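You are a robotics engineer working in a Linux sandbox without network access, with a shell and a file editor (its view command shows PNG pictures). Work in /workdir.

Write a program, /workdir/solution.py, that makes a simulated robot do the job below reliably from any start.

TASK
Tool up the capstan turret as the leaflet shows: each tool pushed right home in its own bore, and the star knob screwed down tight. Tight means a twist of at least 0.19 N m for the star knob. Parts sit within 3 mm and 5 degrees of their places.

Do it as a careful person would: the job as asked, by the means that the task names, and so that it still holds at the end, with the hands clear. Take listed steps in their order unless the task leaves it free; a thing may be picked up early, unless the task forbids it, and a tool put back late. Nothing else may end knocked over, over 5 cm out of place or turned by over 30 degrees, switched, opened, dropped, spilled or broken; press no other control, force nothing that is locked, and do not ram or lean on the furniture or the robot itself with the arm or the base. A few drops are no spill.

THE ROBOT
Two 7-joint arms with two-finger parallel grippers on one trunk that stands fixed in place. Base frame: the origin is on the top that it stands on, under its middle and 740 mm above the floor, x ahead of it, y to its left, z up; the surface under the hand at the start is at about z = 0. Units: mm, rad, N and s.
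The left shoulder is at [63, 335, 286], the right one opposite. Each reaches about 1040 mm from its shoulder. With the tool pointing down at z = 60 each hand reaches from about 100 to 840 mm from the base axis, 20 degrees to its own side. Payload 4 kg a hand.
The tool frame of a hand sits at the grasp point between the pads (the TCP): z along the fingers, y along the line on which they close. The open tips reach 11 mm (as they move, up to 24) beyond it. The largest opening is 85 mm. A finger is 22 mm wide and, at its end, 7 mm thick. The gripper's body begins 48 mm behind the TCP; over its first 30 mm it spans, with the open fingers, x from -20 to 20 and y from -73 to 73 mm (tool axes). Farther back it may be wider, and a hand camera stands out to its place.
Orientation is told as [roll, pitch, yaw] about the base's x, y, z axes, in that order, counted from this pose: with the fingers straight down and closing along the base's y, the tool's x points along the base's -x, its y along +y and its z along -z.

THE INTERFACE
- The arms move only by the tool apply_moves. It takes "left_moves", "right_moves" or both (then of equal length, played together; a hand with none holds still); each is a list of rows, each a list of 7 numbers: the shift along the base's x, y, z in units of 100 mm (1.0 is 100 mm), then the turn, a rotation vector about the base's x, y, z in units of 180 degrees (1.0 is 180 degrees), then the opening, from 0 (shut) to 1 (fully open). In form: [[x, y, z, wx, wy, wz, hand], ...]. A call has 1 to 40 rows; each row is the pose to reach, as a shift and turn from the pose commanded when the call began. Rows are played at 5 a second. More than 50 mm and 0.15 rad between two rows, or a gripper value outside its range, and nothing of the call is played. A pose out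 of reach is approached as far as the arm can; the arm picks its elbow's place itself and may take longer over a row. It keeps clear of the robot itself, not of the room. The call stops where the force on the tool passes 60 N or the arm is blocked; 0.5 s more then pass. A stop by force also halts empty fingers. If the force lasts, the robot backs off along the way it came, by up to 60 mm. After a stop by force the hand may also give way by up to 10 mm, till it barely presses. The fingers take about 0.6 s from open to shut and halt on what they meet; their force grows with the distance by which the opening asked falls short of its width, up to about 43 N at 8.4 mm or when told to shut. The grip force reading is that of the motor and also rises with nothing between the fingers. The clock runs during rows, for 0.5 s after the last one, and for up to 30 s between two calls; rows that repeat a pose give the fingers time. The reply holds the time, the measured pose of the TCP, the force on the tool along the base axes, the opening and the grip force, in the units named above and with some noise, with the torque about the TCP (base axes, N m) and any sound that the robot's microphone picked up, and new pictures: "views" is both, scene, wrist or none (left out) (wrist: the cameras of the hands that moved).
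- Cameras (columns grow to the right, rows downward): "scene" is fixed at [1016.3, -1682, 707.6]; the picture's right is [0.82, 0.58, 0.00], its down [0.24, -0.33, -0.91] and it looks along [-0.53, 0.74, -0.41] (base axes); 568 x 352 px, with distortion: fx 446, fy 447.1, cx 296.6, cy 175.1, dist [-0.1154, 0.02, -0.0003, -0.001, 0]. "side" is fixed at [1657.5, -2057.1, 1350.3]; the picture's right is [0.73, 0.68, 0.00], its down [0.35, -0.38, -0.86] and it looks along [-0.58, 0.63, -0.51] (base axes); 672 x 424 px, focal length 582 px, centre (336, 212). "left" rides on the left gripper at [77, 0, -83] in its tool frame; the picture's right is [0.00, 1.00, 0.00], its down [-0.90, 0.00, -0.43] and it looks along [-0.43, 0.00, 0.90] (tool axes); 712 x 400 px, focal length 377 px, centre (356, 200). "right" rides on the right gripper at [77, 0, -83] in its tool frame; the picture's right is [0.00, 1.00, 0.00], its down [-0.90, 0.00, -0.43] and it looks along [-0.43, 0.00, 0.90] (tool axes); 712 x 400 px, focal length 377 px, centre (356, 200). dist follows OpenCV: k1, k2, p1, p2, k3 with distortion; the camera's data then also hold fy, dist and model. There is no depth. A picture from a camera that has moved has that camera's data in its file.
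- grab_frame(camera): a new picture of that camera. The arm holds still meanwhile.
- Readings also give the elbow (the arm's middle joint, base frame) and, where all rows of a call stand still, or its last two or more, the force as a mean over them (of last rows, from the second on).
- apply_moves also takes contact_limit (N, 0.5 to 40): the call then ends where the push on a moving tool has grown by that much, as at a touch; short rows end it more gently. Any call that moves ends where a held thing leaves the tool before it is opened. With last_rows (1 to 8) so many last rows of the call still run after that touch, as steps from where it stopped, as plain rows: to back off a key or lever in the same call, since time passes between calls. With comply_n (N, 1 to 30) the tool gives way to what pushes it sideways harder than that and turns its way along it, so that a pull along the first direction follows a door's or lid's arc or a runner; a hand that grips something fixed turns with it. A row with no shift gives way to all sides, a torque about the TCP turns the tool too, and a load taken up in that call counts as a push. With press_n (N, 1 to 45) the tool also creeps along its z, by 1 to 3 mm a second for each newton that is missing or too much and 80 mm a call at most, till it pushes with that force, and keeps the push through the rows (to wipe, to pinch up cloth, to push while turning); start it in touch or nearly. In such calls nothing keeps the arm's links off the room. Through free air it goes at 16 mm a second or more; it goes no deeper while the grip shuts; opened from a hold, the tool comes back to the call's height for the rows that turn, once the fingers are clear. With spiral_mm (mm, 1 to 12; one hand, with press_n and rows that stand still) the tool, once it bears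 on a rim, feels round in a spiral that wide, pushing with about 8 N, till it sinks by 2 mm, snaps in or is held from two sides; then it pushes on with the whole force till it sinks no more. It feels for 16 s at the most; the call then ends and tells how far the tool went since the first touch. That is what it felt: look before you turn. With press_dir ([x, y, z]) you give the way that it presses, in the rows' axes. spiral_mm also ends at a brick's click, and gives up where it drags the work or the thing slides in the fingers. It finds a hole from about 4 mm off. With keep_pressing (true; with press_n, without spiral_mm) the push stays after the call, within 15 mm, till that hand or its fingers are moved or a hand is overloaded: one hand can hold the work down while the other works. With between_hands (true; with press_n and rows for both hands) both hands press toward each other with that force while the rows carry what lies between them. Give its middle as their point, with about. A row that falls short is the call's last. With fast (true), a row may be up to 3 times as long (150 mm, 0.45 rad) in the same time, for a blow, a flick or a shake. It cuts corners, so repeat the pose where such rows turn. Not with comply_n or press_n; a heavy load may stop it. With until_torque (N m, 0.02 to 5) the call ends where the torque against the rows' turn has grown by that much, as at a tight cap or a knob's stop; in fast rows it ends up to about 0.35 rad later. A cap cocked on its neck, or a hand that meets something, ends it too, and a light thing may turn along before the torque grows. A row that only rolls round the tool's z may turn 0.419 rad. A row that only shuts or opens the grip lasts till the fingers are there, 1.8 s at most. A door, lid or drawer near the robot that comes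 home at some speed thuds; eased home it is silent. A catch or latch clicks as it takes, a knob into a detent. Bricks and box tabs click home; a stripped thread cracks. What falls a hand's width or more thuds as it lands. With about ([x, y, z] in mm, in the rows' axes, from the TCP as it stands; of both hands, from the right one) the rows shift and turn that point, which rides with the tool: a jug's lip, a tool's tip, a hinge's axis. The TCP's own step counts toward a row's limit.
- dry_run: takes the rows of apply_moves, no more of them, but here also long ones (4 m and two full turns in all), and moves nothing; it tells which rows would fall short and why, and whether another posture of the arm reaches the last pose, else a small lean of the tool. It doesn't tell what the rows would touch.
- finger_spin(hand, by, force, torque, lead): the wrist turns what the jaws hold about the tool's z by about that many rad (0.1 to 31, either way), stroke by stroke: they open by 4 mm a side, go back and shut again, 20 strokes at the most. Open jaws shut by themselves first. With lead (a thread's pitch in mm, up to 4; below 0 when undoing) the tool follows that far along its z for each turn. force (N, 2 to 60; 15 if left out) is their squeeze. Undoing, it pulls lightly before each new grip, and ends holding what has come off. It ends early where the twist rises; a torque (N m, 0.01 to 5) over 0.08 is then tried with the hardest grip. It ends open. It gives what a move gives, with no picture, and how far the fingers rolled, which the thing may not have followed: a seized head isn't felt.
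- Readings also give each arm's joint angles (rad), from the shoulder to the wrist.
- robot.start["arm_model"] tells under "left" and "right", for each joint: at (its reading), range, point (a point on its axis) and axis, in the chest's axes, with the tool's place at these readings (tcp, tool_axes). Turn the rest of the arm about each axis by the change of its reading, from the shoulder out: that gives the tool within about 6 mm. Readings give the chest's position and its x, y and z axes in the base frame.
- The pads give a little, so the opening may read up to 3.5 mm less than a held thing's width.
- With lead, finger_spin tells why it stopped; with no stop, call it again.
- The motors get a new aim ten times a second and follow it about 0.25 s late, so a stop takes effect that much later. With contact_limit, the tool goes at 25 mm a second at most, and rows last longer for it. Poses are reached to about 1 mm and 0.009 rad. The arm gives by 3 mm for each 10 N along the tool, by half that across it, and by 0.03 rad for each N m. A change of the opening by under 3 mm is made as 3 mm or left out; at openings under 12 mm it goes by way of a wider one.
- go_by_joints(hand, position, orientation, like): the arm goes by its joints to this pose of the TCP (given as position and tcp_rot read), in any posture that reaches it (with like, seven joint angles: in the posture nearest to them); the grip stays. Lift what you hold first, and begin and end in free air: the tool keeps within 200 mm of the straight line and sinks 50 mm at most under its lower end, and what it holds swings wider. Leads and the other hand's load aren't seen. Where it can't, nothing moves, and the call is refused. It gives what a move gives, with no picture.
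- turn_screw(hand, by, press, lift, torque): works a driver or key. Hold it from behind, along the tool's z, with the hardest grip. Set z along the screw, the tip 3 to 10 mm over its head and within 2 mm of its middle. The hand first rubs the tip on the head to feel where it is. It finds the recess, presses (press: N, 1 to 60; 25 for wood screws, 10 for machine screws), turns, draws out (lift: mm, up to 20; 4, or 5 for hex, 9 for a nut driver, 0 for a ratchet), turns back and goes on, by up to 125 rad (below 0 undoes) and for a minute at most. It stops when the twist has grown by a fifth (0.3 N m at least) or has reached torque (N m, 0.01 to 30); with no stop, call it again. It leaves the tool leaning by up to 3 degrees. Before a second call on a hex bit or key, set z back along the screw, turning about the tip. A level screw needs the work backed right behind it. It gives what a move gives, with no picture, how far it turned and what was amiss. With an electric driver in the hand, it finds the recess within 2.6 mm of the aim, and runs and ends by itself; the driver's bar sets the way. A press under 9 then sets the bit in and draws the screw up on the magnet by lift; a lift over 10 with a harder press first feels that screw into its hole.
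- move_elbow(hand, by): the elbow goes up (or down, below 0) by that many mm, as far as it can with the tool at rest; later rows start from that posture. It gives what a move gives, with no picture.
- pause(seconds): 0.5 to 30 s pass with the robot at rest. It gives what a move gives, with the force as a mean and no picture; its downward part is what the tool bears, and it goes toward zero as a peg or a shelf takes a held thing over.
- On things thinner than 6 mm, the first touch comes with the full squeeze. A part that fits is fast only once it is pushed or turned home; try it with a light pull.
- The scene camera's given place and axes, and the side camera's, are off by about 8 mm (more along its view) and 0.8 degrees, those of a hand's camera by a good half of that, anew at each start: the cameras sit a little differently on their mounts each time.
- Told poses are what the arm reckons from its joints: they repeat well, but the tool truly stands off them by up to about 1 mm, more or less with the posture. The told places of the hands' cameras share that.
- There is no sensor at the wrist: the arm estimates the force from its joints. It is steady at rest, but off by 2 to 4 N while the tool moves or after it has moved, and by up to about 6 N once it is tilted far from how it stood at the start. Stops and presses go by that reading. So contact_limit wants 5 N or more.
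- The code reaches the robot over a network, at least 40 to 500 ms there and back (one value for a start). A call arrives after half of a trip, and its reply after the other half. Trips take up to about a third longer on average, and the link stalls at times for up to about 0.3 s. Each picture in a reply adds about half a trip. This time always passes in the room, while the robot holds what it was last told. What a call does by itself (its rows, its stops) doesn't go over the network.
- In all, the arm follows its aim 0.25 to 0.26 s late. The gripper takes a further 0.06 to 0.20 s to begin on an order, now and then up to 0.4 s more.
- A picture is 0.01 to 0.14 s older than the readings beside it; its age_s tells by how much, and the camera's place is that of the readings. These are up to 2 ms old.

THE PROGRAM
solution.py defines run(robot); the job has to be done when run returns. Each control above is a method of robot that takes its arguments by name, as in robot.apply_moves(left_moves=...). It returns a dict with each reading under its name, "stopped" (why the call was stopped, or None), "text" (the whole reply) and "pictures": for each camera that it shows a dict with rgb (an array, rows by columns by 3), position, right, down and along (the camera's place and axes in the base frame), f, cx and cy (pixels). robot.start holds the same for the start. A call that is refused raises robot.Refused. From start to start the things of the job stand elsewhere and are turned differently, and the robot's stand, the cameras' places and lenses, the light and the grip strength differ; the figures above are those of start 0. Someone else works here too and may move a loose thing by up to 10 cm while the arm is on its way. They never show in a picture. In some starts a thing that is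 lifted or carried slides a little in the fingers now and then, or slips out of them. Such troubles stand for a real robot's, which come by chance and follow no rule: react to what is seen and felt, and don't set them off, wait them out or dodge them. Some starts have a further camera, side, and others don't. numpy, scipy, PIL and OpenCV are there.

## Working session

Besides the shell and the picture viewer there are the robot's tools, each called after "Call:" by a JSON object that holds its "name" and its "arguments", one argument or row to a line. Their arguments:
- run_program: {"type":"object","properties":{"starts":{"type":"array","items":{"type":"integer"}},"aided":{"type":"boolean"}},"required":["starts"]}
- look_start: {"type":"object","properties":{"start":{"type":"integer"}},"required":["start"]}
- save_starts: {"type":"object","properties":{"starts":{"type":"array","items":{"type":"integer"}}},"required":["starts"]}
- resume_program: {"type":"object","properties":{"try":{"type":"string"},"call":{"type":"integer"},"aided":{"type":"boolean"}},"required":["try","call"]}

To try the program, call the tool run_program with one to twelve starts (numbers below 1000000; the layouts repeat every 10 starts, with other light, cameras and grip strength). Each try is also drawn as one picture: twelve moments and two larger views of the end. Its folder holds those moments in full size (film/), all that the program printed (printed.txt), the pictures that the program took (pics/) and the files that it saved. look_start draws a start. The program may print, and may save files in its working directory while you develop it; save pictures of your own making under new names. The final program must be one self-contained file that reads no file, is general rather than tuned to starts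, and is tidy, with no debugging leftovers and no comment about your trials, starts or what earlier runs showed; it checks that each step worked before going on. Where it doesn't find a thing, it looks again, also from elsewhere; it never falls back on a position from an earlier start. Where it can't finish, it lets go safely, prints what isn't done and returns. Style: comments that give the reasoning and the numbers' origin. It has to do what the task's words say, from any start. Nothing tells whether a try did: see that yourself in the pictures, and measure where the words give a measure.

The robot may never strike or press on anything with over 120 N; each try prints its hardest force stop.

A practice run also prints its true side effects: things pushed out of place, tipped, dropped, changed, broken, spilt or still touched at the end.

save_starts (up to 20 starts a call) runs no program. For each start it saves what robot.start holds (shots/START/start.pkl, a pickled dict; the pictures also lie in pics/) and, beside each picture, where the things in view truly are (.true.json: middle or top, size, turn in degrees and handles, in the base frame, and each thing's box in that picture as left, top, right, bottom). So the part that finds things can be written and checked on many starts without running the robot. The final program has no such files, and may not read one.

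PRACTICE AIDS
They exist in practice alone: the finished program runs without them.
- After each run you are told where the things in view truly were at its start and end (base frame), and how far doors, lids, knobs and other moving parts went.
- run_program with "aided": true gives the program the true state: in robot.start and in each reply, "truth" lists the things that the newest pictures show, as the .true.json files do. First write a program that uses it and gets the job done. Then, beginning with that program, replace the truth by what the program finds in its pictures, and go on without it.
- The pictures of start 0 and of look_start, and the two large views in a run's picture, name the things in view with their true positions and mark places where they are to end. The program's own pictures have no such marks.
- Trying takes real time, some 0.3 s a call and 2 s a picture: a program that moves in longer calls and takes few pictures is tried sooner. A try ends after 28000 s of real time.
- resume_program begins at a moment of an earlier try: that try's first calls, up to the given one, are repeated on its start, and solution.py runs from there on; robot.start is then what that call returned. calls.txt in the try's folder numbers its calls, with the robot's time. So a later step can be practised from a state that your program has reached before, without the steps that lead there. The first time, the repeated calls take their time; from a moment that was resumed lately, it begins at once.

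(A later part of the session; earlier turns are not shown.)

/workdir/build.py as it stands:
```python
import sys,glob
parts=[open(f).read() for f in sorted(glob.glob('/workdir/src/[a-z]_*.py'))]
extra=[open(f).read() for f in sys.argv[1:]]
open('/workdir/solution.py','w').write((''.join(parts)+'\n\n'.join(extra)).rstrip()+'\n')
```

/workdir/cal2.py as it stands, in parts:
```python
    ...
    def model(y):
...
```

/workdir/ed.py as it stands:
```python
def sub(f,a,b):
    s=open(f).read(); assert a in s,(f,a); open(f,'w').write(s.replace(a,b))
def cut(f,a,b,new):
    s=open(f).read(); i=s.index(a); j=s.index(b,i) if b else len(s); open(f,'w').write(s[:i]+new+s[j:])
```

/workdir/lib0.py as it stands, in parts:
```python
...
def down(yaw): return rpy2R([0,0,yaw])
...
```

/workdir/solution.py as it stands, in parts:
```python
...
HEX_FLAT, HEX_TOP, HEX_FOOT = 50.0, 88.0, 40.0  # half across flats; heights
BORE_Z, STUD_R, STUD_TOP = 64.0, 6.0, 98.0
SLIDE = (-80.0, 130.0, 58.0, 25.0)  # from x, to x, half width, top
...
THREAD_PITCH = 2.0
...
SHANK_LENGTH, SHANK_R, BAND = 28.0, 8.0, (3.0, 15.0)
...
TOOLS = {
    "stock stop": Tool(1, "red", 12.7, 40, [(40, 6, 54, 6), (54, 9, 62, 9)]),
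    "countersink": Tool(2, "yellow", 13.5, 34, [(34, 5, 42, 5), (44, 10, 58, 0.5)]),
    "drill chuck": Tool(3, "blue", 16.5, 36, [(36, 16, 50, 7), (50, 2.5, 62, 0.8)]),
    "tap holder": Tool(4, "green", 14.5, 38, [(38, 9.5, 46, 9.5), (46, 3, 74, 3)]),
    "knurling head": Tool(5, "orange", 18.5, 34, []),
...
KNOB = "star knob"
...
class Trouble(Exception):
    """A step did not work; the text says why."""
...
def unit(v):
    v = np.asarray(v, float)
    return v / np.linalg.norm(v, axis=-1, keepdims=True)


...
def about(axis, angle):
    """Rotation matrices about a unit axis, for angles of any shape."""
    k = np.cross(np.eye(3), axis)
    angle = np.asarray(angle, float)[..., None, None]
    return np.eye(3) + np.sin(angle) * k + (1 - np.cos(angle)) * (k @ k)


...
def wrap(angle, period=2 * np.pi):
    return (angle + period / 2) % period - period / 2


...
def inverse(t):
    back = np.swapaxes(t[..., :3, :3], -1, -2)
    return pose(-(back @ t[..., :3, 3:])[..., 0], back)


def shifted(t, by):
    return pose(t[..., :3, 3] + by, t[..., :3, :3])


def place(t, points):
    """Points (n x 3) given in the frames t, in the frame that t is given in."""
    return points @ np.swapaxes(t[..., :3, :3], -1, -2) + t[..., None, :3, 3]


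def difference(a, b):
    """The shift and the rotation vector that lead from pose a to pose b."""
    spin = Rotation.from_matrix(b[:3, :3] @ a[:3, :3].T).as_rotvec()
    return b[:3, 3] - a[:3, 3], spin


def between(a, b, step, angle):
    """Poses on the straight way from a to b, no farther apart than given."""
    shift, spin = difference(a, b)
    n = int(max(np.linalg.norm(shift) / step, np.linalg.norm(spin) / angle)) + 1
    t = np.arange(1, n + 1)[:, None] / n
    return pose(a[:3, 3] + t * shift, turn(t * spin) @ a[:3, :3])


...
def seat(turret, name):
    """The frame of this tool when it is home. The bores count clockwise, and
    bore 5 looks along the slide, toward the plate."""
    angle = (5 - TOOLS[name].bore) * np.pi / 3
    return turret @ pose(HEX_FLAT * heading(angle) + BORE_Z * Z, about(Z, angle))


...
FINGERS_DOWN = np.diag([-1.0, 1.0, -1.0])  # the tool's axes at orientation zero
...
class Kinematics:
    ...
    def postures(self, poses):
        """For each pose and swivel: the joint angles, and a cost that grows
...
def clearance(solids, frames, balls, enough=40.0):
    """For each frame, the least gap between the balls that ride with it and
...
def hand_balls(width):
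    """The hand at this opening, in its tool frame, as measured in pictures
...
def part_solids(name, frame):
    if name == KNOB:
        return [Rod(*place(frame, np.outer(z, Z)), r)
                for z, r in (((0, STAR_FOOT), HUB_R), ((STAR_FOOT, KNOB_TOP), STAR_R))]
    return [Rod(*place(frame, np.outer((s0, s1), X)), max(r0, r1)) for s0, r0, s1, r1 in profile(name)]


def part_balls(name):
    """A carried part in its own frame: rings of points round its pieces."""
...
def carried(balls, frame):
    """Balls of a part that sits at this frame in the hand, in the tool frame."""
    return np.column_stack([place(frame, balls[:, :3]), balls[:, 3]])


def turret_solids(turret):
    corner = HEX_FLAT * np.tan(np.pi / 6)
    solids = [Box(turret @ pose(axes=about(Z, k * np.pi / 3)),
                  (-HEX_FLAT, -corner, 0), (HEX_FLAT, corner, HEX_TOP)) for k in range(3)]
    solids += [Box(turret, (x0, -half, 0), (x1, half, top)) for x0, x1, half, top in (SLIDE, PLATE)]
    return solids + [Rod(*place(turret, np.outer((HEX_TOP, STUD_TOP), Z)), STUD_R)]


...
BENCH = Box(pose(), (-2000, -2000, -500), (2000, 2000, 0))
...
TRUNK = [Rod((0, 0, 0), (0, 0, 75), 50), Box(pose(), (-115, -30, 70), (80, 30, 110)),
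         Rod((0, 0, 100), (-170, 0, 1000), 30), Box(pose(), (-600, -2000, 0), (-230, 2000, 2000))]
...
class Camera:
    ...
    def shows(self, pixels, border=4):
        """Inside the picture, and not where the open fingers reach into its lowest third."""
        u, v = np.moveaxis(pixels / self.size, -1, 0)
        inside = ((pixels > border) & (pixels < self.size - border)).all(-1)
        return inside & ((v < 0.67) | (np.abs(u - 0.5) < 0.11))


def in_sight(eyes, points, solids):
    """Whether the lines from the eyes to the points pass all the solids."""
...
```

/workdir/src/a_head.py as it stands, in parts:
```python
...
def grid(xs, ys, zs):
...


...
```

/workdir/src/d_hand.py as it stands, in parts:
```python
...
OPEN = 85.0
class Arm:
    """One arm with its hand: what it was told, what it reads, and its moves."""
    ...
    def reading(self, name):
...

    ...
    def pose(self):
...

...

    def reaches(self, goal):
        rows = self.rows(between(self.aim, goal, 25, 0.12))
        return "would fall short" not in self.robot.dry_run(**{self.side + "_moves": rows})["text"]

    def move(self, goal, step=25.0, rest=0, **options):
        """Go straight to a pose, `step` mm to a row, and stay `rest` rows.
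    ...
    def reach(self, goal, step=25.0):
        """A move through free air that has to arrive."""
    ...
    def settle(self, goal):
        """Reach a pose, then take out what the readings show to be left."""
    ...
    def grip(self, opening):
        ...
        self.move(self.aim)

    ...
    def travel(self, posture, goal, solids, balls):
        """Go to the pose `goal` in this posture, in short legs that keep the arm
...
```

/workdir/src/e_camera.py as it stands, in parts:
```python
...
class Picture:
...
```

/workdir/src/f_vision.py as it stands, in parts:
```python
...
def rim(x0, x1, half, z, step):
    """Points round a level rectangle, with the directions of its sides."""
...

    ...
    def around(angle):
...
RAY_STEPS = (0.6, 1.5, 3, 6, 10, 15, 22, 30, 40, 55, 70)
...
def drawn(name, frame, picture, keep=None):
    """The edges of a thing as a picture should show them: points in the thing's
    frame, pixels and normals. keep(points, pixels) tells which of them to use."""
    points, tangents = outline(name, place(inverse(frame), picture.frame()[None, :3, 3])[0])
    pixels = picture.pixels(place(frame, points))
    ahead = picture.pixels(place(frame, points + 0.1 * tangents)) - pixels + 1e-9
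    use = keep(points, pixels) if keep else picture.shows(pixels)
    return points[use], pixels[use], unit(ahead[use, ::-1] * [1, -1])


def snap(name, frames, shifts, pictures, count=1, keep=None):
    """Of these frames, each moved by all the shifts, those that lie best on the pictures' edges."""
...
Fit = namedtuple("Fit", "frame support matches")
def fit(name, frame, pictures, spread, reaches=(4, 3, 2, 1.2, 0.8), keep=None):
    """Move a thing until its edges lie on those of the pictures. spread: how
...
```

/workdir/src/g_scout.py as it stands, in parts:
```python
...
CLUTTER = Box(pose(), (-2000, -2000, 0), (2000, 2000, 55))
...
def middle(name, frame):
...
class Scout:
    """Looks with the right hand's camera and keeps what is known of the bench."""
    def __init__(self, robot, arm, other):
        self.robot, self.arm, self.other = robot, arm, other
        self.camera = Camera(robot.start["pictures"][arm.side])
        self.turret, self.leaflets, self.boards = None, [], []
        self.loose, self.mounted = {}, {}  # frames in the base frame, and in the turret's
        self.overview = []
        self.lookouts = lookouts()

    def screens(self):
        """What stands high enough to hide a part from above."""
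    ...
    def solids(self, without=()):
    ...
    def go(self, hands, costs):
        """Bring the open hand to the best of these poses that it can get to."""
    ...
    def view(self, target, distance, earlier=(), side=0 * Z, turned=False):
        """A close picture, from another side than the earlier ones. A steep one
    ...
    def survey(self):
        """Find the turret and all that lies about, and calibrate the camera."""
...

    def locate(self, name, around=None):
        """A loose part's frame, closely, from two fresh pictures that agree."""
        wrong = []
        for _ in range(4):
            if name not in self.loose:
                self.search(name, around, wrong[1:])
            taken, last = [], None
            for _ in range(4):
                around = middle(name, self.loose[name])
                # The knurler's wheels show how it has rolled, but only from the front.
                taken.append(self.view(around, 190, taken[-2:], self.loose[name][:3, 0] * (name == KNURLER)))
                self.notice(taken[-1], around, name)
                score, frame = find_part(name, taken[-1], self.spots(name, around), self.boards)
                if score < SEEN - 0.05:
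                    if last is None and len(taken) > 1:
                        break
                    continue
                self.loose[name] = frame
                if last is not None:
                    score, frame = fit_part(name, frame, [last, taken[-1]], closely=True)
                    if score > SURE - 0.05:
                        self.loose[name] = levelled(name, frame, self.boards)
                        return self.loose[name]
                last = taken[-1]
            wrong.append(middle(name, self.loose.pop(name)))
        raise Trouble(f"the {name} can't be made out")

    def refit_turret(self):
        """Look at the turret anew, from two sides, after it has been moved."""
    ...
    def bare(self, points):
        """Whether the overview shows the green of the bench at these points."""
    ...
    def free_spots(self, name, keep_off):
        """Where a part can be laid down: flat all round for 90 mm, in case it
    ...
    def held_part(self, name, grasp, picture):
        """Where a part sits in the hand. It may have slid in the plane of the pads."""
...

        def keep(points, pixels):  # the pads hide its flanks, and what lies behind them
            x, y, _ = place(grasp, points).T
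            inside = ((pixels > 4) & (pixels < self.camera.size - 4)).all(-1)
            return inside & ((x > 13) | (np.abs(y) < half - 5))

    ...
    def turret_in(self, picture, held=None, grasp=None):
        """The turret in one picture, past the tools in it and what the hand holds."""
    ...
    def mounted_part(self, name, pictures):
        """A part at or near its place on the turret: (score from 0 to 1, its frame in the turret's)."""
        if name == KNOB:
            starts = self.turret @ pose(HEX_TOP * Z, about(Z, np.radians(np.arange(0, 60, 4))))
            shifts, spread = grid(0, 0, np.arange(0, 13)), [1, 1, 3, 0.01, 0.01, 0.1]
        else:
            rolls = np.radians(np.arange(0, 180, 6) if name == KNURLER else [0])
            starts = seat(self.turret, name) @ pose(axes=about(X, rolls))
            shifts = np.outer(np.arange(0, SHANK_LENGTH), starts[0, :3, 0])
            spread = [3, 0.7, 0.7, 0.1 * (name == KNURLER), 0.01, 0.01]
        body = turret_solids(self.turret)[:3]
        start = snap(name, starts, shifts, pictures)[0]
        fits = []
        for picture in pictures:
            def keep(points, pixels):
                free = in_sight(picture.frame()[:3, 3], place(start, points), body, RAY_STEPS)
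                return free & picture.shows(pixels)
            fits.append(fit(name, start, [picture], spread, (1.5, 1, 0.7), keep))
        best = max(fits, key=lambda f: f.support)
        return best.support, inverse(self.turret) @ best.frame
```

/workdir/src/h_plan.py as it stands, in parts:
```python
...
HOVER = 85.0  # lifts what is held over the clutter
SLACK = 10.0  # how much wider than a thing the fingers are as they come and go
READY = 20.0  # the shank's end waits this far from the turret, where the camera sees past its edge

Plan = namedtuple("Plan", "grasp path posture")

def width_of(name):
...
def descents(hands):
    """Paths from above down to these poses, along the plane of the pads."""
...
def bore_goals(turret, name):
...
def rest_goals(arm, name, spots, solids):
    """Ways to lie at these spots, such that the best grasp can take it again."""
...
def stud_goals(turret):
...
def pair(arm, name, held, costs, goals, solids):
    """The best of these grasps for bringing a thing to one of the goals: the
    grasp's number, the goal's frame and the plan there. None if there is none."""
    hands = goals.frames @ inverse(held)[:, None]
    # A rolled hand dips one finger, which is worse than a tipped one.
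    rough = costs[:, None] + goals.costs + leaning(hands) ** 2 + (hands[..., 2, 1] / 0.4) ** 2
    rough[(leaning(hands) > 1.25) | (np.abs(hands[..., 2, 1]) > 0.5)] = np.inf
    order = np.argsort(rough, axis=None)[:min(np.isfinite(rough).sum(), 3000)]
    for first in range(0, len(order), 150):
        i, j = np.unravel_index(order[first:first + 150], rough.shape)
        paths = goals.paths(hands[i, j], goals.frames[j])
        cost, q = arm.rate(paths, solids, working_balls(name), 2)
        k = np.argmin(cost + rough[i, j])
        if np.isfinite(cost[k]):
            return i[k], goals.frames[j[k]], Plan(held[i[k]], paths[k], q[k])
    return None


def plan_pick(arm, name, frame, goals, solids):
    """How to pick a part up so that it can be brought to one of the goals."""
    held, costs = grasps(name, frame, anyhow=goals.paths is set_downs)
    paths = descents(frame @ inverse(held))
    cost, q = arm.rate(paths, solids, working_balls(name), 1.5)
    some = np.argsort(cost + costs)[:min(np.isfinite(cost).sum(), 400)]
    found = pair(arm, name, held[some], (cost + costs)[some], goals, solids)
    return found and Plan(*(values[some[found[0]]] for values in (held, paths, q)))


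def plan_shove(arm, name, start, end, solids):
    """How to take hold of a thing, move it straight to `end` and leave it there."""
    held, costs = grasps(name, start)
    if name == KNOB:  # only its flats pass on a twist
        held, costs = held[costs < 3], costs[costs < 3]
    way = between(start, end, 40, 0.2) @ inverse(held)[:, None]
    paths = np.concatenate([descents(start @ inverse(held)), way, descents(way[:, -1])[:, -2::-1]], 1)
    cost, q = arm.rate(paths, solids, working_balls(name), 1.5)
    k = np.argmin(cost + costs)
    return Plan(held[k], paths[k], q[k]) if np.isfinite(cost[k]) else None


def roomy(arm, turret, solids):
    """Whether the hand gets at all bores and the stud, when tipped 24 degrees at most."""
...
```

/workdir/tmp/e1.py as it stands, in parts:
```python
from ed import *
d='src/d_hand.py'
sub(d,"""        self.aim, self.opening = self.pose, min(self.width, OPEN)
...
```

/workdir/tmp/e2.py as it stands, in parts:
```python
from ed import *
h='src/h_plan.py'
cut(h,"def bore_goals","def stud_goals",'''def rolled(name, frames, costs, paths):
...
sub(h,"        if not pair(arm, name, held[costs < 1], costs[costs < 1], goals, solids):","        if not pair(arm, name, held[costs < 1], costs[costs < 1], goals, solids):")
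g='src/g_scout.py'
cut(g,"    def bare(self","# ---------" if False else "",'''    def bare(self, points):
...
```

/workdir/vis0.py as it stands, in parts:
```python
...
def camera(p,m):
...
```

```bash
cd /workdir; cat > tmp/e3.py <<'E'
from ed import *
f='src/f_vision.py'; g='src/g_scout.py'; h='src/h_plan.py'; d='src/d_hand.py'
sub(f,"keep(points, pixels) tells which","keep(picture, points, pixels) tells which")
sub(f,"use = keep(points, pixels) if keep","use = keep(picture, points, pixels) if keep")
sub(g,"def keep(points, pixels):  # the pads","def keep(_, points, pixels):  # the pads")
sub(g,"""        def keep(points, pixels):
            free = in_sight(picture.frame()[:3, 3], place(self.turret""","""        def keep(_, points, pixels):
            free = in_sight(picture.frame()[:3, 3], place(self.turret""")
cut(g,"        body = turret_solids(self.turret)[:3]","",'''        hiding = turret_solids(self.turret)[:3] if name in TOOLS else []
        start = starts[0]

        def keep(picture, points, pixels):
            return picture.shows(pixels) & in_sight(picture.frame()[:3, 3], place(start, points), hiding, RAY_STEPS)

        start = snap(name, starts, shifts, pictures)[0]
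        found = fit(name, start, pictures, spread, (1.5, 1, 0.7), keep)
        return found.support, inverse(self.turret) @ found.frame


''')
sub(h,'Plan = namedtuple("Plan", "grasp path posture")','Plan = namedtuple("Plan", "grasp path posture goal")')
sub(h,'''one of the goals: the
    grasp's number, the goal's frame and the plan there. None if there is none."""''','''one of the goals, as
    the plan at that goal. None if there is none."""''')
sub(h,"return i[k], goals.frames[j[k]], Plan(held[i[k]], paths[k], q[k])","return Plan(held[i[k]], paths[k], q[k], goals.frames[j[k]])")
sub(h,"""    return found and Plan(*(values[some[found[0]]] for values in (held, paths, q)))
""","""    if found is None:
        return None
    k = np.abs(held - found.grasp).sum((1, 2)).argmin()
    return Plan(held[k], paths[k], q[k], found.goal)
""")
sub(h,"return Plan(held[k], paths[k], q[k]) if","return Plan(held[k], paths[k], q[k], end) if")
sub(d,'''    def reaches(self, goal):
        rows = self.rows(between(self.aim, goal, 25, 0.12))
        return "would fall short" not in self.robot.dry_run(**{self.side + "_moves": rows})["text"]
''','''    def reaches(self, path):
        return "would fall short" not in self.robot.dry_run(**{self.side + "_moves": self.rows(path)})["text"]
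''')
E
PYTHONPATH=. python tmp/e3.py
cat > src/i_job.py <<'E'
# -------------------------------------------------------------------- the job

TOUCH = 7.0  # N: a push that stands out from the arm's own error of 2 to 4 N
HOME = 1.2  # mm that a part may be seen off its place; 3 are allowed
WHEELS_LEVEL = np.radians(3)  # 5 degrees are allowed
TIGHT = 0.55  # N m: well over the 0.19 asked, as the reading is only good to 0.1
IN_VIEW = 0.4  # the support of a thing whose edges are where they should be


class Hands:
    """Taking hold of things, carrying them and letting them go."""

    def __init__(self, robot):
        self.arm, self.other = Arm(robot, "right"), Arm(robot, "left")
        self.scout = Scout(robot, self.arm, self.other)
        self.held = self.grasp = None
        self.keep_off = []  # places that the turret will need

    def begin(self, planner):
        """Make a plan and go to its start. The robot may turn down a pose that
        the model allows; that one is barred, and the plan is made again."""
        arm, balls = self.arm, hand_balls(width_of(self.held) if self.held else OPEN)
        if self.held:
            balls = np.vstack([balls, carried(part_balls(self.held), self.grasp)])
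        for _ in range(8):
            plan = planner()
            if plan is None:
                break
            if arm.travel(plan.posture, plan.path[0], self.scout.solids() + [CLUTTER], balls):
                arm.settle(plan.path[0])
                if arm.reaches(plan.path):
                    return plan
            arm.barred.append(plan.path[0])
        return None

    def rise(self):
        self.arm.reach(descents(self.arm.aim)[0])

    def close_on(self, name, frame, grasp):
        """From above a thing, with open fingers: see that it is still there, and grip it."""
        arm, picture = self.arm, self.scout.shoot()
        if name == TURRET:
            found = self.scout.turret_in(picture)
        else:
            found = fit(name, frame, [picture], [1.5, 1.5, 0.3, 0, 0, 0.02], (2.5, 1.5, 0.8))
        if found.support < IN_VIEW or np.linalg.norm(difference(frame, found.frame)[0]) > 3:
            raise Trouble(f"the {name} is not where it was")
        hand = found.frame @ inverse(grasp)
        arm.grip(width_of(name) + SLACK)
        arm.move(descents(hand)[0])
        if arm.move(hand, 5, contact_limit=TOUCH + 3) and np.linalg.norm(difference(arm.pose, hand)[0]) > 2.5:
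            raise Trouble(f"the fingers met something beside the {name}")
        arm.grip(0)
        if abs(arm.width - width_of(name)) > 5.5:
            arm.grip(width_of(name) + SLACK)
            raise Trouble(f"the fingers did not close on the {name} as they should")
        self.held, self.grasp = name, inverse(arm.pose) @ found.frame
        self.grasp[1, 3] = grasp[1, 3]  # the pads centre it

    def pick(self, name, goals):
        """Pick up a loose part so that it can go to one of the goals. False if no grasp allows that."""
        frame = self.scout.loose[name]
        plan = self.begin(lambda: plan_pick(self.arm, name, frame, goals, self.scout.solids([name])))
        if plan is None:
            return False
        self.close_on(name, frame, plan.grasp)
        del self.scout.loose[name]
        self.rise()
        return True

    def watch(self, picture):
        """Follow the held part if it has slid in the fingers."""
        if self.arm.width < 3:
            raise Trouble(f"the {self.held} has slipped out")
        found = self.scout.held_part(self.held, self.grasp, picture)
        if found.support < IN_VIEW:
            raise Trouble(f"the {self.held} has shifted in the hand")
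        self.grasp = found.frame

    def carry(self, goals):
        plan = self.begin(lambda: pair(self.arm, self.held, self.grasp[None], np.zeros(1), goals, self.scout.solids()))
        if plan is None:
            raise Trouble(f"the {self.held} can't be brought to its place as it is held")
        return plan

    def let_go(self):
        name, self.held = self.held, None
        self.arm.grip(max(self.arm.width + 2, width_of(name)) + SLACK - 2)
        self.rise()
        self.arm.grip(OPEN)

    def resting_places(self, name):
        scout = self.scout
        spots = scout.free_spots(name, [scout.turret[:3, 3], *self.keep_off])
        if not len(spots):
            raise Trouble(f"there is no room to lay the {name} down")
        return rest_goals(self.arm, name, spots, scout.solids([name]))

    def lay_down(self, goals):
        """Lower the held part till it is felt to rest, and leave it there."""
        arm, name, plan = self.arm, self.held, self.carry(goals)
        arm.move(plan.path[-2], 5, contact_limit=TOUCH) or arm.move(shifted(plan.path[-1], -4 * Z), 1.2, contact_limit=TOUCH - 1)
        self.scout.loose[name] = arm.pose @ self.grasp
        self.let_go()

    def move_aside(self, name):
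        """Lay a loose part where it is out of the way and easy to take."""
        goals = self.resting_places(name)
        if not self.pick(name, goals):
            raise Trouble(f"the fingers find no way to the {name}")
        self.lay_down(goals)

    def take_hold(self, name, start, end):
        """Grip the turret or a part on it, to move it from one frame to another."""
        plan = self.begin(lambda: plan_shove(self.arm, name, start, end, self.scout.solids([name])))
        if plan is None:
            raise Trouble(f"the fingers find no way to the {name}")
        self.close_on(name, start, plan.grasp)

    def recover(self):
        """After a step that failed: be rid of what is held, and get the open hand up."""
        arm, name = self.arm, self.held
        arm.aim = arm.pose
        if name and (arm.width < 3 or name == TURRET or name in self.scout.mounted):
            self.scout.last_seen[name] = (arm.pose @ self.grasp)[:3, 3]
            self.held = None
            arm.grip(width_of(name) + SLACK)
        if arm.aim[2, 3] < 150:
            arm.move(shifted(arm.aim, unit(descents(arm.aim)[0, :3, 3] - arm.aim[:3, 3]) * min(HOVER, 155 - arm.aim[2, 3])))
        if self.held:
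            self.lay_down(self.resting_places(name))
        arm.grip(OPEN)


class Job(Hands):
    def __init__(self, robot):
        super().__init__(robot)
        self.origin = None  # where the turret stood
        self.done = set()

    def retry(self, step, tries=4):
        """Run a step till it works. Returns whether it did."""
        for _ in range(tries):
            try:
                step()
                return True
            except Trouble as why:
                print(f"{why}; trying again")
            for _ in range(3):
                try:
                    self.recover()
                    break
                except Trouble as why:
                    print(f"{why}; trying again")
        return False

    def prepare(self):
        """Park the left hand, out of the right one's way, and look around."""
        park = pose([450, 450, 330], FINGERS_DOWN)
        q, cost = self.other.model.postures(park)
        self.other.travel(q[cost.argmin()], park, [BENCH, *TRUNK, *self.arm.solids()], hand_balls(OPEN))
        self.scout.survey()
        self.origin = self.scout.turret

    def sweeps(self, end, solids):
        """Whether the turret would meet one of the solids on its straight way to this frame."""
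        rim_points = np.pad(np.vstack([rim(*SLIDE[:3], z, 12)[0] for z in (8, 20)]), ((0, 0), (0, 1)))
        return clearance(solids, between(self.scout.turret, end, 10, 0.1), rim_points).min() < 10

    def make_room(self):
        """The turret may stand so close to the arm's own base that the hand can't
        get at all of it. It isn't fixed: draw it out by its stud for the time being."""
        scout, arm = self.scout, self.arm
        fixed = scout.solids([TURRET, *scout.loose])
        out = unit((scout.turret[:3, 3] - arm.model.shoulder) * [1, 1, 0])
        if roomy(arm, scout.turret, fixed):
            return
        for distance in range(20, 161, 20):
            for way in about(Z, np.array([0, -0.4, 0.4])) @ out:
                end = shifted(scout.turret, way * (distance + 10))
                corners = place(end, grid(SLIDE[:2], [-SLIDE[2], SLIDE[2]], 0))
                if (not self.sweeps(end, fixed[1:]) and scout.bare(corners + 20 * way).any()
                        and roomy(arm, shifted(end, -10 * way), fixed)):
                    return self.draw_out(end)

    def draw_out(self, end):
        scout = self.scout
        self.keep_off = [end[:3, 3]]
        for name in list(scout.loose):
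            if self.sweeps(end, part_solids(name, scout.loose[name])):
                scout.locate(name)
                self.move_aside(name)
        self.take_hold(TURRET, scout.turret, end)
        self.arm.move(end @ inverse(self.grasp), 4, rest=2, contact_limit=40)
        scout.turret = self.arm.pose @ self.grasp
        scout.turret = pose(scout.turret[:3, 3] * [1, 1, 0], end[:3, :3])
        self.let_go()
        scout.refit_turret()

    def aim_at(self, goal):
        """Look at the held part and the turret in one picture. Returns the goal
        frame, which is given on the turret as last known, where it is seen now."""
        scout, picture = self.scout, self.scout.shoot()
        self.watch(picture)
        found = scout.turret_in(picture, self.held, self.grasp)
        if found.support < IN_VIEW:
            self.turret_unsure = True
            raise Trouble("the turret is not where it was")
        return found.frame @ inverse(scout.turret) @ goal

    def insert(self, name):
        """Bring the held tool before its bore and push it in."""
        arm, goal = self.arm, self.carry(bore_goals(self.scout.turret, name)).goal

        def hand(gap):
            return goal @ pose(gap * X) @ inverse(self.grasp)

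        def gap():
            return (inverse(goal) @ arm.pose @ self.grasp)[0, 3]

        ready = SHANK_LENGTH + READY
        self.aim_at(goal)
        if arm.move(hand(ready), 5, contact_limit=TOUCH + 3):
            raise Trouble(f"the {name} met something before its bore")
        goal = self.aim_at(goal)
        arm.settle(hand(SHANK_LENGTH + 4))
        arm.move(hand(SHANK_LENGTH - 7), 1.5, contact_limit=TOUCH - 1)
        if gap() > SHANK_LENGTH - 4:  # on the rim
            arm.move(arm.aim, rest=2, press_n=10, spiral_mm=3, press_dir=(-goal[:3, 0]).tolist())
        if gap() > SHANK_LENGTH - 4:
            arm.move(hand(ready))
            raise Trouble(f"the {name} did not find its bore")
        self.scout.mounted[name] = inverse(self.scout.turret) @ goal
        self.push_home(goal[:3, 0], gap())

    def push_home(self, axis, gap):
        """Push the held tool in till its shoulder bears. The last mm go slowly, for
        a stop comes 0.25 s late and the turret slides at about 16 N."""
        arm = self.arm
        end = shifted(arm.aim, -axis * (gap + 5))
        if gap > 3:
            arm.move(shifted(end, 8 * axis), 3, contact_limit=TOUCH + 4)
        arm.move(end, 0.6, contact_limit=TOUCH + 2)
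        self.let_go()

    def inspect(self, name):
        """How a part sits on the turret: its gap and, for the knurler, the slant of its wheels."""
        scout = self.scout
        home = seat(pose(), name) if name in TOOLS else pose(HEX_TOP * Z)
        target, pictures = middle(name, scout.turret @ home @ pose(12 * X * (name in TOOLS))), []
        for _ in range(2):
            pictures.append(scout.view(target, 180, pictures, (scout.turret @ home)[:3, 0], turned=name == KNOB))
        found = scout.turret_in(pictures[-1])
        support, frame = scout.mounted_part(name, pictures)
        if support < IN_VIEW:
            scout.mounted.pop(name)
            scout.last_seen[name] = target
            raise Trouble(f"the {name} is not in its place")
        scout.mounted[name] = frame
        off = inverse(home) @ frame
        return off[0 if name in TOOLS else 2, 3], wrap(np.arctan2(off[2, 1], off[1, 1]), np.pi) * (name == KNURLER)

    def fetch(self, name, goals):
        """Pick up a part for these goals, by way of a better place if need be."""
        for _ in range(3):
            self.scout.locate(name)
            if self.pick(name, goals):
                return
            self.move_aside(name)
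        raise Trouble(f"no grasp brings the {name} to its place")

    def fit_tool(self, name):
        scout = self.scout
        if name not in scout.mounted:
            self.fetch(name, bore_goals(scout.turret, name))
            self.insert(name)
        for _ in range(6):
            gap, slant = self.inspect(name)
            if gap < HOME and abs(slant) < WHEELS_LEVEL:
                return self.done.add(name)
            start = scout.turret @ scout.mounted[name]
            end = start @ pose(axes=about(X, -np.clip(slant, -0.6, 0.6)))
            self.take_hold(name, start, end)
            self.arm.move(end @ inverse(self.grasp), 6)
            self.push_home(start[:3, 0], gap)
        raise Trouble(f"the {name} does not go home")

    def screw_on(self):
        """Set the knob on the stud and spin it down."""
        scout, arm = self.scout, self.arm
        self.fetch(KNOB, stud_goals(scout.turret))
        goal = self.carry(stud_goals(scout.turret)).goal
        lift = STUD_TOP - HEX_TOP

        def hand(height):
            return shifted(goal, height * Z) @ inverse(self.grasp)

        self.aim_at(goal)
        arm.move(hand(lift + 20), 5, contact_limit=TOUCH + 3)
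        goal = self.aim_at(goal)
        arm.settle(hand(lift + 5))
        arm.move(hand(lift - 4), 1, contact_limit=TOUCH - 1)
        scout.mounted[KNOB] = inverse(scout.turret) @ goal
        for _ in range(5):
            reply = arm.call("finger_spin", hand=arm.side, by=25, force=20, torque=0.3, lead=THREAD_PITCH)
            if "twist" in reply["text"]:
                break
        arm.opening = arm.width
        self.let_go()

    def tighten(self):
        """Turn the knob on, in small steps, till the wrist feels the twist. That
        twist is the proof that it is tight."""
        arm, start = self.arm, self.scout.turret @ self.scout.mounted[KNOB]
        self.take_hold(KNOB, start, start @ pose(axes=about(Z, -0.35)))
        knob, rest, twist = arm.aim @ self.grasp, arm.reading("wrist_torque")[2], 0
        for angle in np.arange(0.012, 0.35, 0.012):
            arm.move(knob @ pose(axes=about(Z, -angle)) @ inverse(self.grasp), rest=1)
            twist = arm.reading("wrist_torque")[2] - rest
            if twist > TIGHT:
                break
        arm.move(knob @ pose(axes=about(Z, -angle + 0.03 * twist)) @ inverse(self.grasp))
        self.let_go()
        return twist > TIGHT

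    def fit_knob(self):
        if KNOB not in self.scout.mounted:
            self.screw_on()
        for _ in range(4):
            gap, _ = self.inspect(KNOB)
            if self.tighten():
                return self.done.add(KNOB)
        raise Trouble("the star knob does not come tight")

    def work(self):
        scout = self.scout
        if not self.retry(self.prepare, 2):
            return
        self.retry(self.make_room)
        failures = dict.fromkeys(TOOLS, 0)
        while todo := [name for name in TOOLS if name not in self.done and failures[name] < 6]:
            # Those that lie next to the turret go first: they may be in the way of the others.
            name = min(todo, key=lambda name: (failures[name], np.linalg.norm(
                scout.loose.get(name, pose(1e4 * Z))[:3, 3] - scout.turret[:3, 3])))
            failures[name] += not self.retry(lambda: self.fit_tool(name), 1)
        self.retry(self.fit_knob, 6)


def run(robot):
    job = Job(robot)
    job.work()
    missing = [name for name in [*TOOLS, KNOB] if name not in job.done]
    print("not done: " + ", ".join(missing) if missing else "all six tools are home and the star knob is tight")
E
python - <<'E'
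from ed import *
g='src/g_scout.py'
sub(g,"        self.overview = []\n","        self.last_seen, self.overview = {}, []\n")
sub(g,"    def locate(self, name, around=None):","    def locate(self, name):")
sub(g,"        wrong = []\n        for _ in range(4):\n            if name not in","        around, wrong = self.last_seen.pop(name, None), []\n        for _ in range(4):\n            if name not in")
E
cat > dev_log.py <<'E'
import pickle,time,traceback,functools,builtins
np.set_printoptions(suppress=True,precision=2,linewidth=200)
LOG=open('log.txt','w'); DEV={'n':0,'depth':0,'tag':'','truth':{},'job':None}
def now():
    j=DEV['job']; return j.arm.reply.get('time_s',0) if j else 0
def log(*a): LOG.write('%6.1f '%now()+' '*DEV['depth']+' '.join(str(x) for x in a)+'\n'); LOG.flush()
def print(*a): log('PRINT',*a); builtins.print('%.0f'%now(),*a)
def fr(t):
    if t is None: return None
    return '%s rpy%s'%(t[:3,3].round(1),np.degrees(Rotation.from_matrix(t[:3,:3]).as_euler('xyz')).round(1))
def short(x):
    if isinstance(x,Plan): return 'Plan(grasp %s goal %s)'%(fr(pose(x.grasp[:3,3],FINGERS_DOWN@x.grasp[:3,:3])),fr(x.goal))
    if isinstance(x,Fit): return 'Fit(%.2f %s)'%(x.support,fr(x.frame))
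    if isinstance(x,np.ndarray): return fr(x) if x.shape==(4,4) else (x.round(2) if x.size<8 else 'arr%s'%(x.shape,))
    if isinstance(x,(Goals,Picture)) or callable(x): return type(x).__name__
    if isinstance(x,(tuple,list)): return [short(v) for v in x] if len(x)<5 else 'list'
    if isinstance(x,(float,np.floating)): return round(float(x),3)
    return x
def trace(cls,name,enter=True):
    f=getattr(cls,name)
    @functools.wraps(f)
    def g(self,*a,**k):
        if enter: log('>',name,*[short(x) for x in a])
        old=DEV['tag']; DEV['tag']=name if enter else old; DEV['depth']+=1; t0=time.process_time()
        try: r=f(self,*a,**k)
        finally: DEV['depth']-=1; DEV['tag']=old
        if r is not None or not enter: log('<',name,short(r),'cpu %.1f'%(time.process_time()-t0))
        return r
    setattr(cls,name,g)
for n in 'close_on pick lay_down move_aside take_hold recover let_go'.split(): trace(Hands,n)
trace(Hands,'begin',False)
for n in 'prepare make_room draw_out aim_at insert push_home inspect fit_tool screw_on tighten put_back'.split():
    if hasattr(Job,n): trace(Job,n)
for n in 'locate search refit_turret'.split(): trace(Scout,n)
for n in 'held_part turret_in mounted_part'.split(): trace(Scout,n,False)
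_shoot=Scout.shoot
def shoot(self):
    r=self.robot.grab_frame(camera=self.arm.side); data=r['pictures'][self.arm.side]; j=DEV['job']
    for t in r.get('truth',[]): DEV['truth'][t['name']]=t
    rec=dict(data,truth=r.get('truth'),hand=self.arm.pose,q=self.arm.joints,mount=self.camera.mount,cast=self.camera.cast,level=self.camera.level,turret=self.turret,boards=self.boards,leaflets=self.leaflets,loose=dict(self.loose),mounted=dict(self.mounted),held=j.held,grasp=j.grasp)
    pickle.dump(rec,open('%03d_%s.pkl'%(DEV['n'],DEV['tag']),'wb'))
    log('pic',DEV['n'],*(['TRUTH',*[(t['name'][:8],t['centre'],t['yaw']) for t in r['truth'] if t['name'] in (j.held,'capstan turret')]] if j.held and r.get('truth') else [])); DEV['n']+=1
    return Picture(data,self.camera,self.screens())
Scout.shoot=shoot
_call=Arm.call
def call(self,control,**k):
    r=_call(self,control,**k); DEV['calls']=DEV.get('calls',0)+1
    opts={a:b for a,b in k.items() if a in('contact_limit','press_n','spiral_mm','by','comply_n','until_torque')}
    if opts or r['stopped'] or DEV['tag'] in('tighten','close_on','draw_out','put_back'):
        extra=[l for l in r['text'].split('truth')[0].split('\n') if l and not l.startswith(('left','right','chest','time'))]
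        log(control,opts,'p',self.reading('position'),'F',self.reading('contact_force'),'T',self.reading('wrist_torque'),'w',self.width,'|',*extra)
    return r
Arm.call=call
_init=Job.__init__
def init(self,robot): _init(self,robot); DEV['job']=self
Job.__init__=init
_prep=Job.prepare
def prep(self):
    _prep(self); s=self.scout; log('turret',fr(s.turret),'mount',s.camera.mount*[1,1,1,100,100,100],'boards',[fr(b) for b in s.boards],'leaflet',[fr(b) for b in s.leaflets])
    for n,f in s.loose.items(): log('  ',n,fr(f))
Job.prepare=prep
_run=run
def run(robot):
    try: _run(robot)
    except Exception: log(traceback.format_exc()); raise
    finally: log('END cpu %.0f pics %d calls %d'%(time.process_time(),DEV['n'],DEV.get('calls',0)))
E
python build.py dev_log.py && python -c "import ast;ast.parse(open('solution.py').read())"
```

```text
(no output)
```

Call:
{"name": "run_program", "arguments": {
  "starts": [14],
  "aided": true
}}

```text
start 14: the program ran to its end; ended at 877 s after 337 calls; force stops 0; side effects: none; picture: runs/010_start14/film.png
truly, at the start (base frame, mm): capstan turret middle [246.0, -636.0, 49.0], turned 86.0 degrees; stock stop middle [114.0, -765.0, 13.0], turned 121.0 degrees; countersink middle [365.0, -664.0, 14.0], turned -77.0 degrees; drill chuck middle [432.0, -842.0, 17.0], turned -95.0 degrees; tap holder middle [120.0, -587.0, 15.0], turned 46.0 degrees; knurling head middle [411.0, -750.0, 19.0], turned -6.0 degrees; die holder middle [236.0, -438.0, 33.0], turned -121.0 degrees; star knob middle [386.0, -297.0, 25.0], turned 97.0 degrees; turret leaflet middle [-72.0, -632.0, 133.0], turned 83.0 degrees; brown postal box left front ear middle [358.0, 70.0, 2.0], turned to 0.0 degrees (shut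 90.0, open 0.0); brown postal box inner wall middle [402.0, 170.0, 2.0], turned to 0.0 degrees (shut 90.0, open 0.0); brown postal box wall top middle [380.0, 170.0, 2.0], turned to 0.0 degrees (shut 90.0, open 0.0); brown postal box front wall middle [357.0, 170.0, 2.0], turned to -0.0 degrees (shut 90.0, open 0.0); brown postal box left side middle [267.0, 69.0, 2.0], turned to 0.0 degrees (shut 90.0, open 0.0); brown postal box middle [267.0, 170.0, 2.0], turned 90.0 degrees
truly, at the end (base frame, mm): capstan turret middle [246.0, -636.0, 49.0], turned 86.0 degrees; stock stop middle [300.0, -698.0, 63.0], turned -34.0 degrees; countersink middle [240.0, -726.0, 63.0], turned -94.0 degrees; drill chuck middle [184.0, -690.0, 64.0], turned -154.0 degrees; tap holder middle [183.0, -620.0, 63.0], turned 146.0 degrees; knurling head middle [248.0, -601.0, 63.0], turned 86.0 degrees; die holder middle [292.0, -637.0, 64.0], turned 26.0 degrees; star knob middle [244.0, -660.0, 101.0], turned -135.0 degrees; turret leaflet middle [-72.0, -632.0, 133.0], turned 83.0 degrees; vee block middle [360.0, 390.0, 13.0], turned 96.0 degrees; turret parts board middle [277.0, -378.0, 8.0], turned 87.0 degrees; turret parts board middle [285.0, -970.0, 8.0], turned 100.0 degrees; setting block middle [260.0, 400.0, 10.0], turned 85.0 degrees; brown postal box right front ear middle [358.0, 270.0, 2.0], turned to 0.0 degrees (shut 90.0, open 0.0); brown postal box right side middle [267.0, 271.0, 2.0], turned to 0.0 degrees (shut 90.0, open 0.0); brown postal box inner wall middle [402.0, 170.0, 2.0], turned to 0.0 degrees (shut 90.0, open 0.0)
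truly, parts that move: brown postal box left front ear turns from 90 (shut) to 0 (open) degrees: 0 at the start, 0 to 0 on the way, 0 at the end; brown postal box inner wall turns from 90 (shut) to 0 (open) degrees: 0 at the start, 0 to 0 on the way, 0 at the end; brown postal box wall top turns from 90 (shut) to 0 (open) degrees: 0 at the start, 0 to 0 on the way, 0 at the end; brown postal box front wall turns from 90 (shut) to 0 (open) degrees: -0 at the start, -0 to -0 on the way, -0 at the end; brown postal box left side turns from 90 (shut) to 0 (open) degrees: 0 at the start, 0 to 0 on the way, 0 at the end; brown postal box right front ear turns from 90 (shut) to 0 (open) degrees: 0 at the start, 0 to 0 on the way, 0 at the end; brown postal box right side turns from 90 (shut) to 0 (open) degrees: 0 at the start, 0 to 0 on the way, 0 at the end; brown postal box left back ear turns from 90 (shut) to 0 (open) degrees: 0 at the start, 0 to 0 on the way, 0 at the end
877 all six tools are home and the star knob is tight
```

View /workdir/runs/010_start14/film.png

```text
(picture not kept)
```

```bash
cd /workdir; cut -c1-210 runs/010_start14/log.txt | grep -v "pic [0-9]*$" | head -75
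```

```text
   0.0 > prepare
 119.9 turret [ 245.1 -661.4   -0. ] rpy[ 0.   0.  86.2] mount [ 0.53  5.81  5.9   0.16 -0.29  0.29] boards ['[ 285.4 -970.    -0. ] rpy[  0.   -0.  100.2]', '[ 278.1 -378.5   -0. ] rpy[ 0.  -0.  86.8]'] leafle
 119.9    stock stop [ 124.2 -779.5   12.5] rpy[ -0.   -0.5 121.2]
 119.9    countersink [ 362.2 -648.9   15.4] rpy[  0.    0.  -76.6]
 119.9    drill chuck [ 434.8 -825.2   15.9] rpy[  0.   -0.  -95.2]
 119.9    tap holder [ 107.  -603.8   16.6] rpy[-0.  -1.3 44.9]
 119.9    knurling head [ 402.7 -748.9   18.6] rpy[ 2.   0.5 -5.8]
 119.9    die holder [ 237.9 -435.9   31.9] rpy[  -0.    -0.  -120.7]
 119.9    star knob [ 386.7 -296.9   10.9] rpy[ 0.1 -0.6 37.1]
 119.9 > make_room
 119.9 > fit_tool countersink
 119.9  > locate countersink
 153.0  < locate [ 362.5 -649.3   13.5] rpy[  0.   -0.  -76.5] cpu 1.9
 153.0  > pick countersink Goals
 172.2   < begin Plan(grasp [20.   0.  13.4] rpy[ 0.  0. -0.] goal [ 241.7 -711.3   64. ] rpy[ -0.   -0.  -93.8]) cpu 0.7
 172.2   > close_on countersink [ 362.5 -649.3   13.5] rpy[  0.   -0.  -76.5] [20.   0.  13.4] rpy[-180.    0.  180.]
 173.8    apply_moves {} p [ 367.2 -668.6  111.1] F [-1.2 -2.  -0.2] T [ 0.36  0.02 -0.09] w 36.8 |
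 174.6    apply_moves {} p [ 367.7 -669.2  112.8] F [ 0.4 -0.6 -0.4] T [ 0.13  0.18 -0.14] w 36.8 |
 178.9    apply_moves {'contact_limit': 10.0} p [ 367.1 -668.9   27.2] F [-1.2 -2.7  1.6] T [ 0.48  0.03 -0.07] w 36.8 |
 179.9    apply_moves {} p [ 367.2 -669.    27.6] F [-1.5 -2.4  1.9] T [ 0.44  0.04 -0.06] w 27.3 |
 181.3  < pick True cpu 0.8
 181.3  > insert countersink
 185.8   < begin Plan(grasp [19.9  0.  14. ] rpy[0.2 0.2 0. ] goal [ 241.7 -711.3   64. ] rpy[ -0.   -0.  -93.8]) cpu 0.0
 185.8   > aim_at [ 241.7 -711.3   64. ] rpy[ -0.   -0.  -93.8]
 185.8    pic 17 TRUTH ('capstan ', [246.0, -636.0, 49.0], 86.0) ('counters', [238.0, -773.0, 148.0], -94.0)
 185.8    < held_part Fit(0.59 [20.6  0.1 13. ] rpy[-179.8   -0.7 -179.6]) cpu 0.1
 185.8    < turret_in Fit(0.89 [ 245.1 -661.7   -0.2] rpy[ 0.   0.  86.3]) cpu 0.0
 185.8   < aim_at [ 241.9 -711.6   63.8] rpy[ -0.   -0.  -93.7] cpu 0.2
 190.2   apply_moves {'contact_limit': 10.0} p [ 236.8 -779.6   76.9] F [-1.3 -2.4 -3.6] T [ 0.4  -0.02 -0.17] w 27.3 |
 190.2   > aim_at [ 241.7 -711.3   64. ] rpy[ -0.   -0.  -93.8]
 190.2    pic 18 TRUTH ('capstan ', [246.0, -636.0, 49.0], 86.0) ('counters', [237.0, -774.0, 63.0], -93.0)
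 190.2    < held_part Fit(0.58 [21.2  0.1 13.1] rpy[-179.8   -0.7 -179.6]) cpu 0.1
 190.2    < turret_in Fit(0.81 [ 244.8 -661.6   -0.1] rpy[ 0.   0.  86.5]) cpu 0.0
 190.2   < aim_at [ 241.7 -711.5   63.9] rpy[ -0.   -0.  -93.5] cpu 0.2
 195.4   apply_moves {'contact_limit': 6.0} p [ 238.8 -757.3   77.6] F [ 0.2 -1.6  0. ] T [ 0.29  0.05 -0.09] w 27.3 | stopped in row 8 (right hand): the force on the tool changed by as much as was asked; the c
 214.8   apply_moves {'press_n': 10, 'spiral_mm': 3} p [ 240.4 -730.1   78.2] F [-1.  -8.5 -2.9] T [ 0.15 -0.17 -0.36] w 27.3 | the right tool went since the first touch: [0.1, 1.1, 0.9]
 214.8   > push_home [-0.06 -1.    0.  ] -1.919
 216.7    apply_moves {'contact_limit': 9.0} p [ 240.5 -730.1   78.3] F [ -0.7 -15.2  -6.6] T [ 0.14 -0.24 -0.35] w 27.3 |
 216.7    > let_go
 221.9  > inspect countersink
 232.6   < turret_in Fit(0.90 [ 244.9 -661.6   -0.1] rpy[ 0.   0.  86.2]) cpu 0.0
 232.6   < mounted_part [0.678, '[-50.4   0.4  64. ] rpy[ -0.    0.6 179.9]'] cpu 0.1
 232.6  < inspect [0.382, -0.0] cpu 0.4
 232.6 > fit_tool tap holder
 232.6  > locate tap holder
 248.2  < locate [ 104.4 -604.8   14.5] rpy[ 0.  -0.  46.2] cpu 1.4
 248.2  > pick tap holder Goals
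 255.4   < begin Plan(grasp [20.   0.  13.3] rpy[ 0.  0. -0.] goal [ 203.5 -633.6   64. ] rpy[  0.   -0.  146.2]) cpu 0.8
 255.4   > close_on tap holder [ 104.4 -604.8   14.5] rpy[ 0.  -0.  46.2] [20.   0.  13.3] rpy[-180.    0.  180.]
 257.0    apply_moves {} p [ 118.1 -589.4  112.8] F [-1.2 -2.2 -0.4] T [ 0.43 -0.13 -0.29] w 39.3 |
 257.9    apply_moves {} p [ 117.6 -590.9  112.8] F [-0.5 -1.1 -0.2] T [ 0.3  -0.02 -0.26] w 39.3 |
 262.1    apply_moves {'contact_limit': 10.0} p [ 117.9 -590.4   27.6] F [ 0.5 -1.4  0.4] T [ 0.21  0.07 -0.06] w 39.3 |
 263.3    apply_moves {} p [ 118.  -590.5   27.8] F [ 0.5 -1.4  2.8] T [ 0.29  0.   -0.06] w 29.2 |
 264.8  < pick True cpu 0.8
 264.8  > insert tap holder
 273.0   < begin Plan(grasp [19.7  0.  13.2] rpy[ 0.3  0.1 -0. ] goal [ 203.5 -633.6   64. ] rpy[  0.   -0.  146.2]) cpu 0.0
 273.0   > aim_at [ 203.5 -633.6   64. ] rpy[  0.   -0.  146.2]
 273.0    pic 24 TRUTH ('capstan ', [246.0, -636.0, 49.0], 86.0) ('tap hold', [144.0, -594.0, 149.0], 146.0)
 273.0    < held_part Fit(0.51 [19.9  0.1 12.6] rpy[-179.7   -1.1  179.8]) cpu 0.1
 273.0    < turret_in Fit(0.88 [ 244.3 -661.6    0. ] rpy[ 0.   0.  85.9]) cpu 0.0
 273.0   < aim_at [ 202.9 -633.5   64. ] rpy[  0.   -0.  145.9] cpu 0.2
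 277.7   apply_moves {'contact_limit': 10.0} p [ 147.2 -595.2   77.4] F [ 0.  -2.  -1.9] T [ 0.32  0.05 -0.28] w 29.2 |
 277.7   > aim_at [ 203.5 -633.6   64. ] rpy[  0.   -0.  146.2]
 277.7    pic 25 TRUTH ('capstan ', [246.0, -636.0, 49.0], 86.0) ('tap hold', [144.0, -592.0, 65.0], 146.0)
 277.7    < held_part Fit(0.51 [19.9 -0.  12.5] rpy[-179.7   -1.1  179.8]) cpu 0.1
 277.7    < turret_in Fit(0.66 [ 244.  -661.3   -0.1] rpy[ 0.   0.  85.8]) cpu 0.0
 277.7   < aim_at [ 202.7 -633.2   63.9] rpy[  0.   -0.  145.8] cpu 0.2
 283.1   apply_moves {'contact_limit': 6.0} p [ 165.8 -607.8   77.3] F [-1.3 -4.2 -0.9] T [ 0.5  -0.08 -0.25] w 29.2 | stopped in row 8 (right hand): the force on the tool changed by as much as was asked; the c
 287.4   apply_moves {'press_n': 10, 'spiral_mm': 3} p [ 187.  -622.5   78. ] F [-0.9 -1.4 -4.3] T [ 0.35  0.22 -0.24] w 29.2 | the right tool went since the first touch: [21.2, -14.6, 0.4] stopped in row 3 (ri
 287.4   > push_home [-0.83  0.56  0.  ] -0.59
 289.7    apply_moves {'contact_limit': 9.0} p [ 187.  -622.5   78. ] F [-7.9  2.8 -2.2] T [ 0.26  0.14 -0.2 ] w 29.2 |
 289.7    > let_go
 293.9  > inspect tap holder
 304.5   < turret_in Fit(0.89 [ 245.1 -661.5   -0. ] rpy[ 0.   0.  86.2]) cpu 0.0
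 304.5   < mounted_part [0.606, '[25.3 43.8 63.8] rpy[-0.   1.2 59.9]'] cpu 0.1
```

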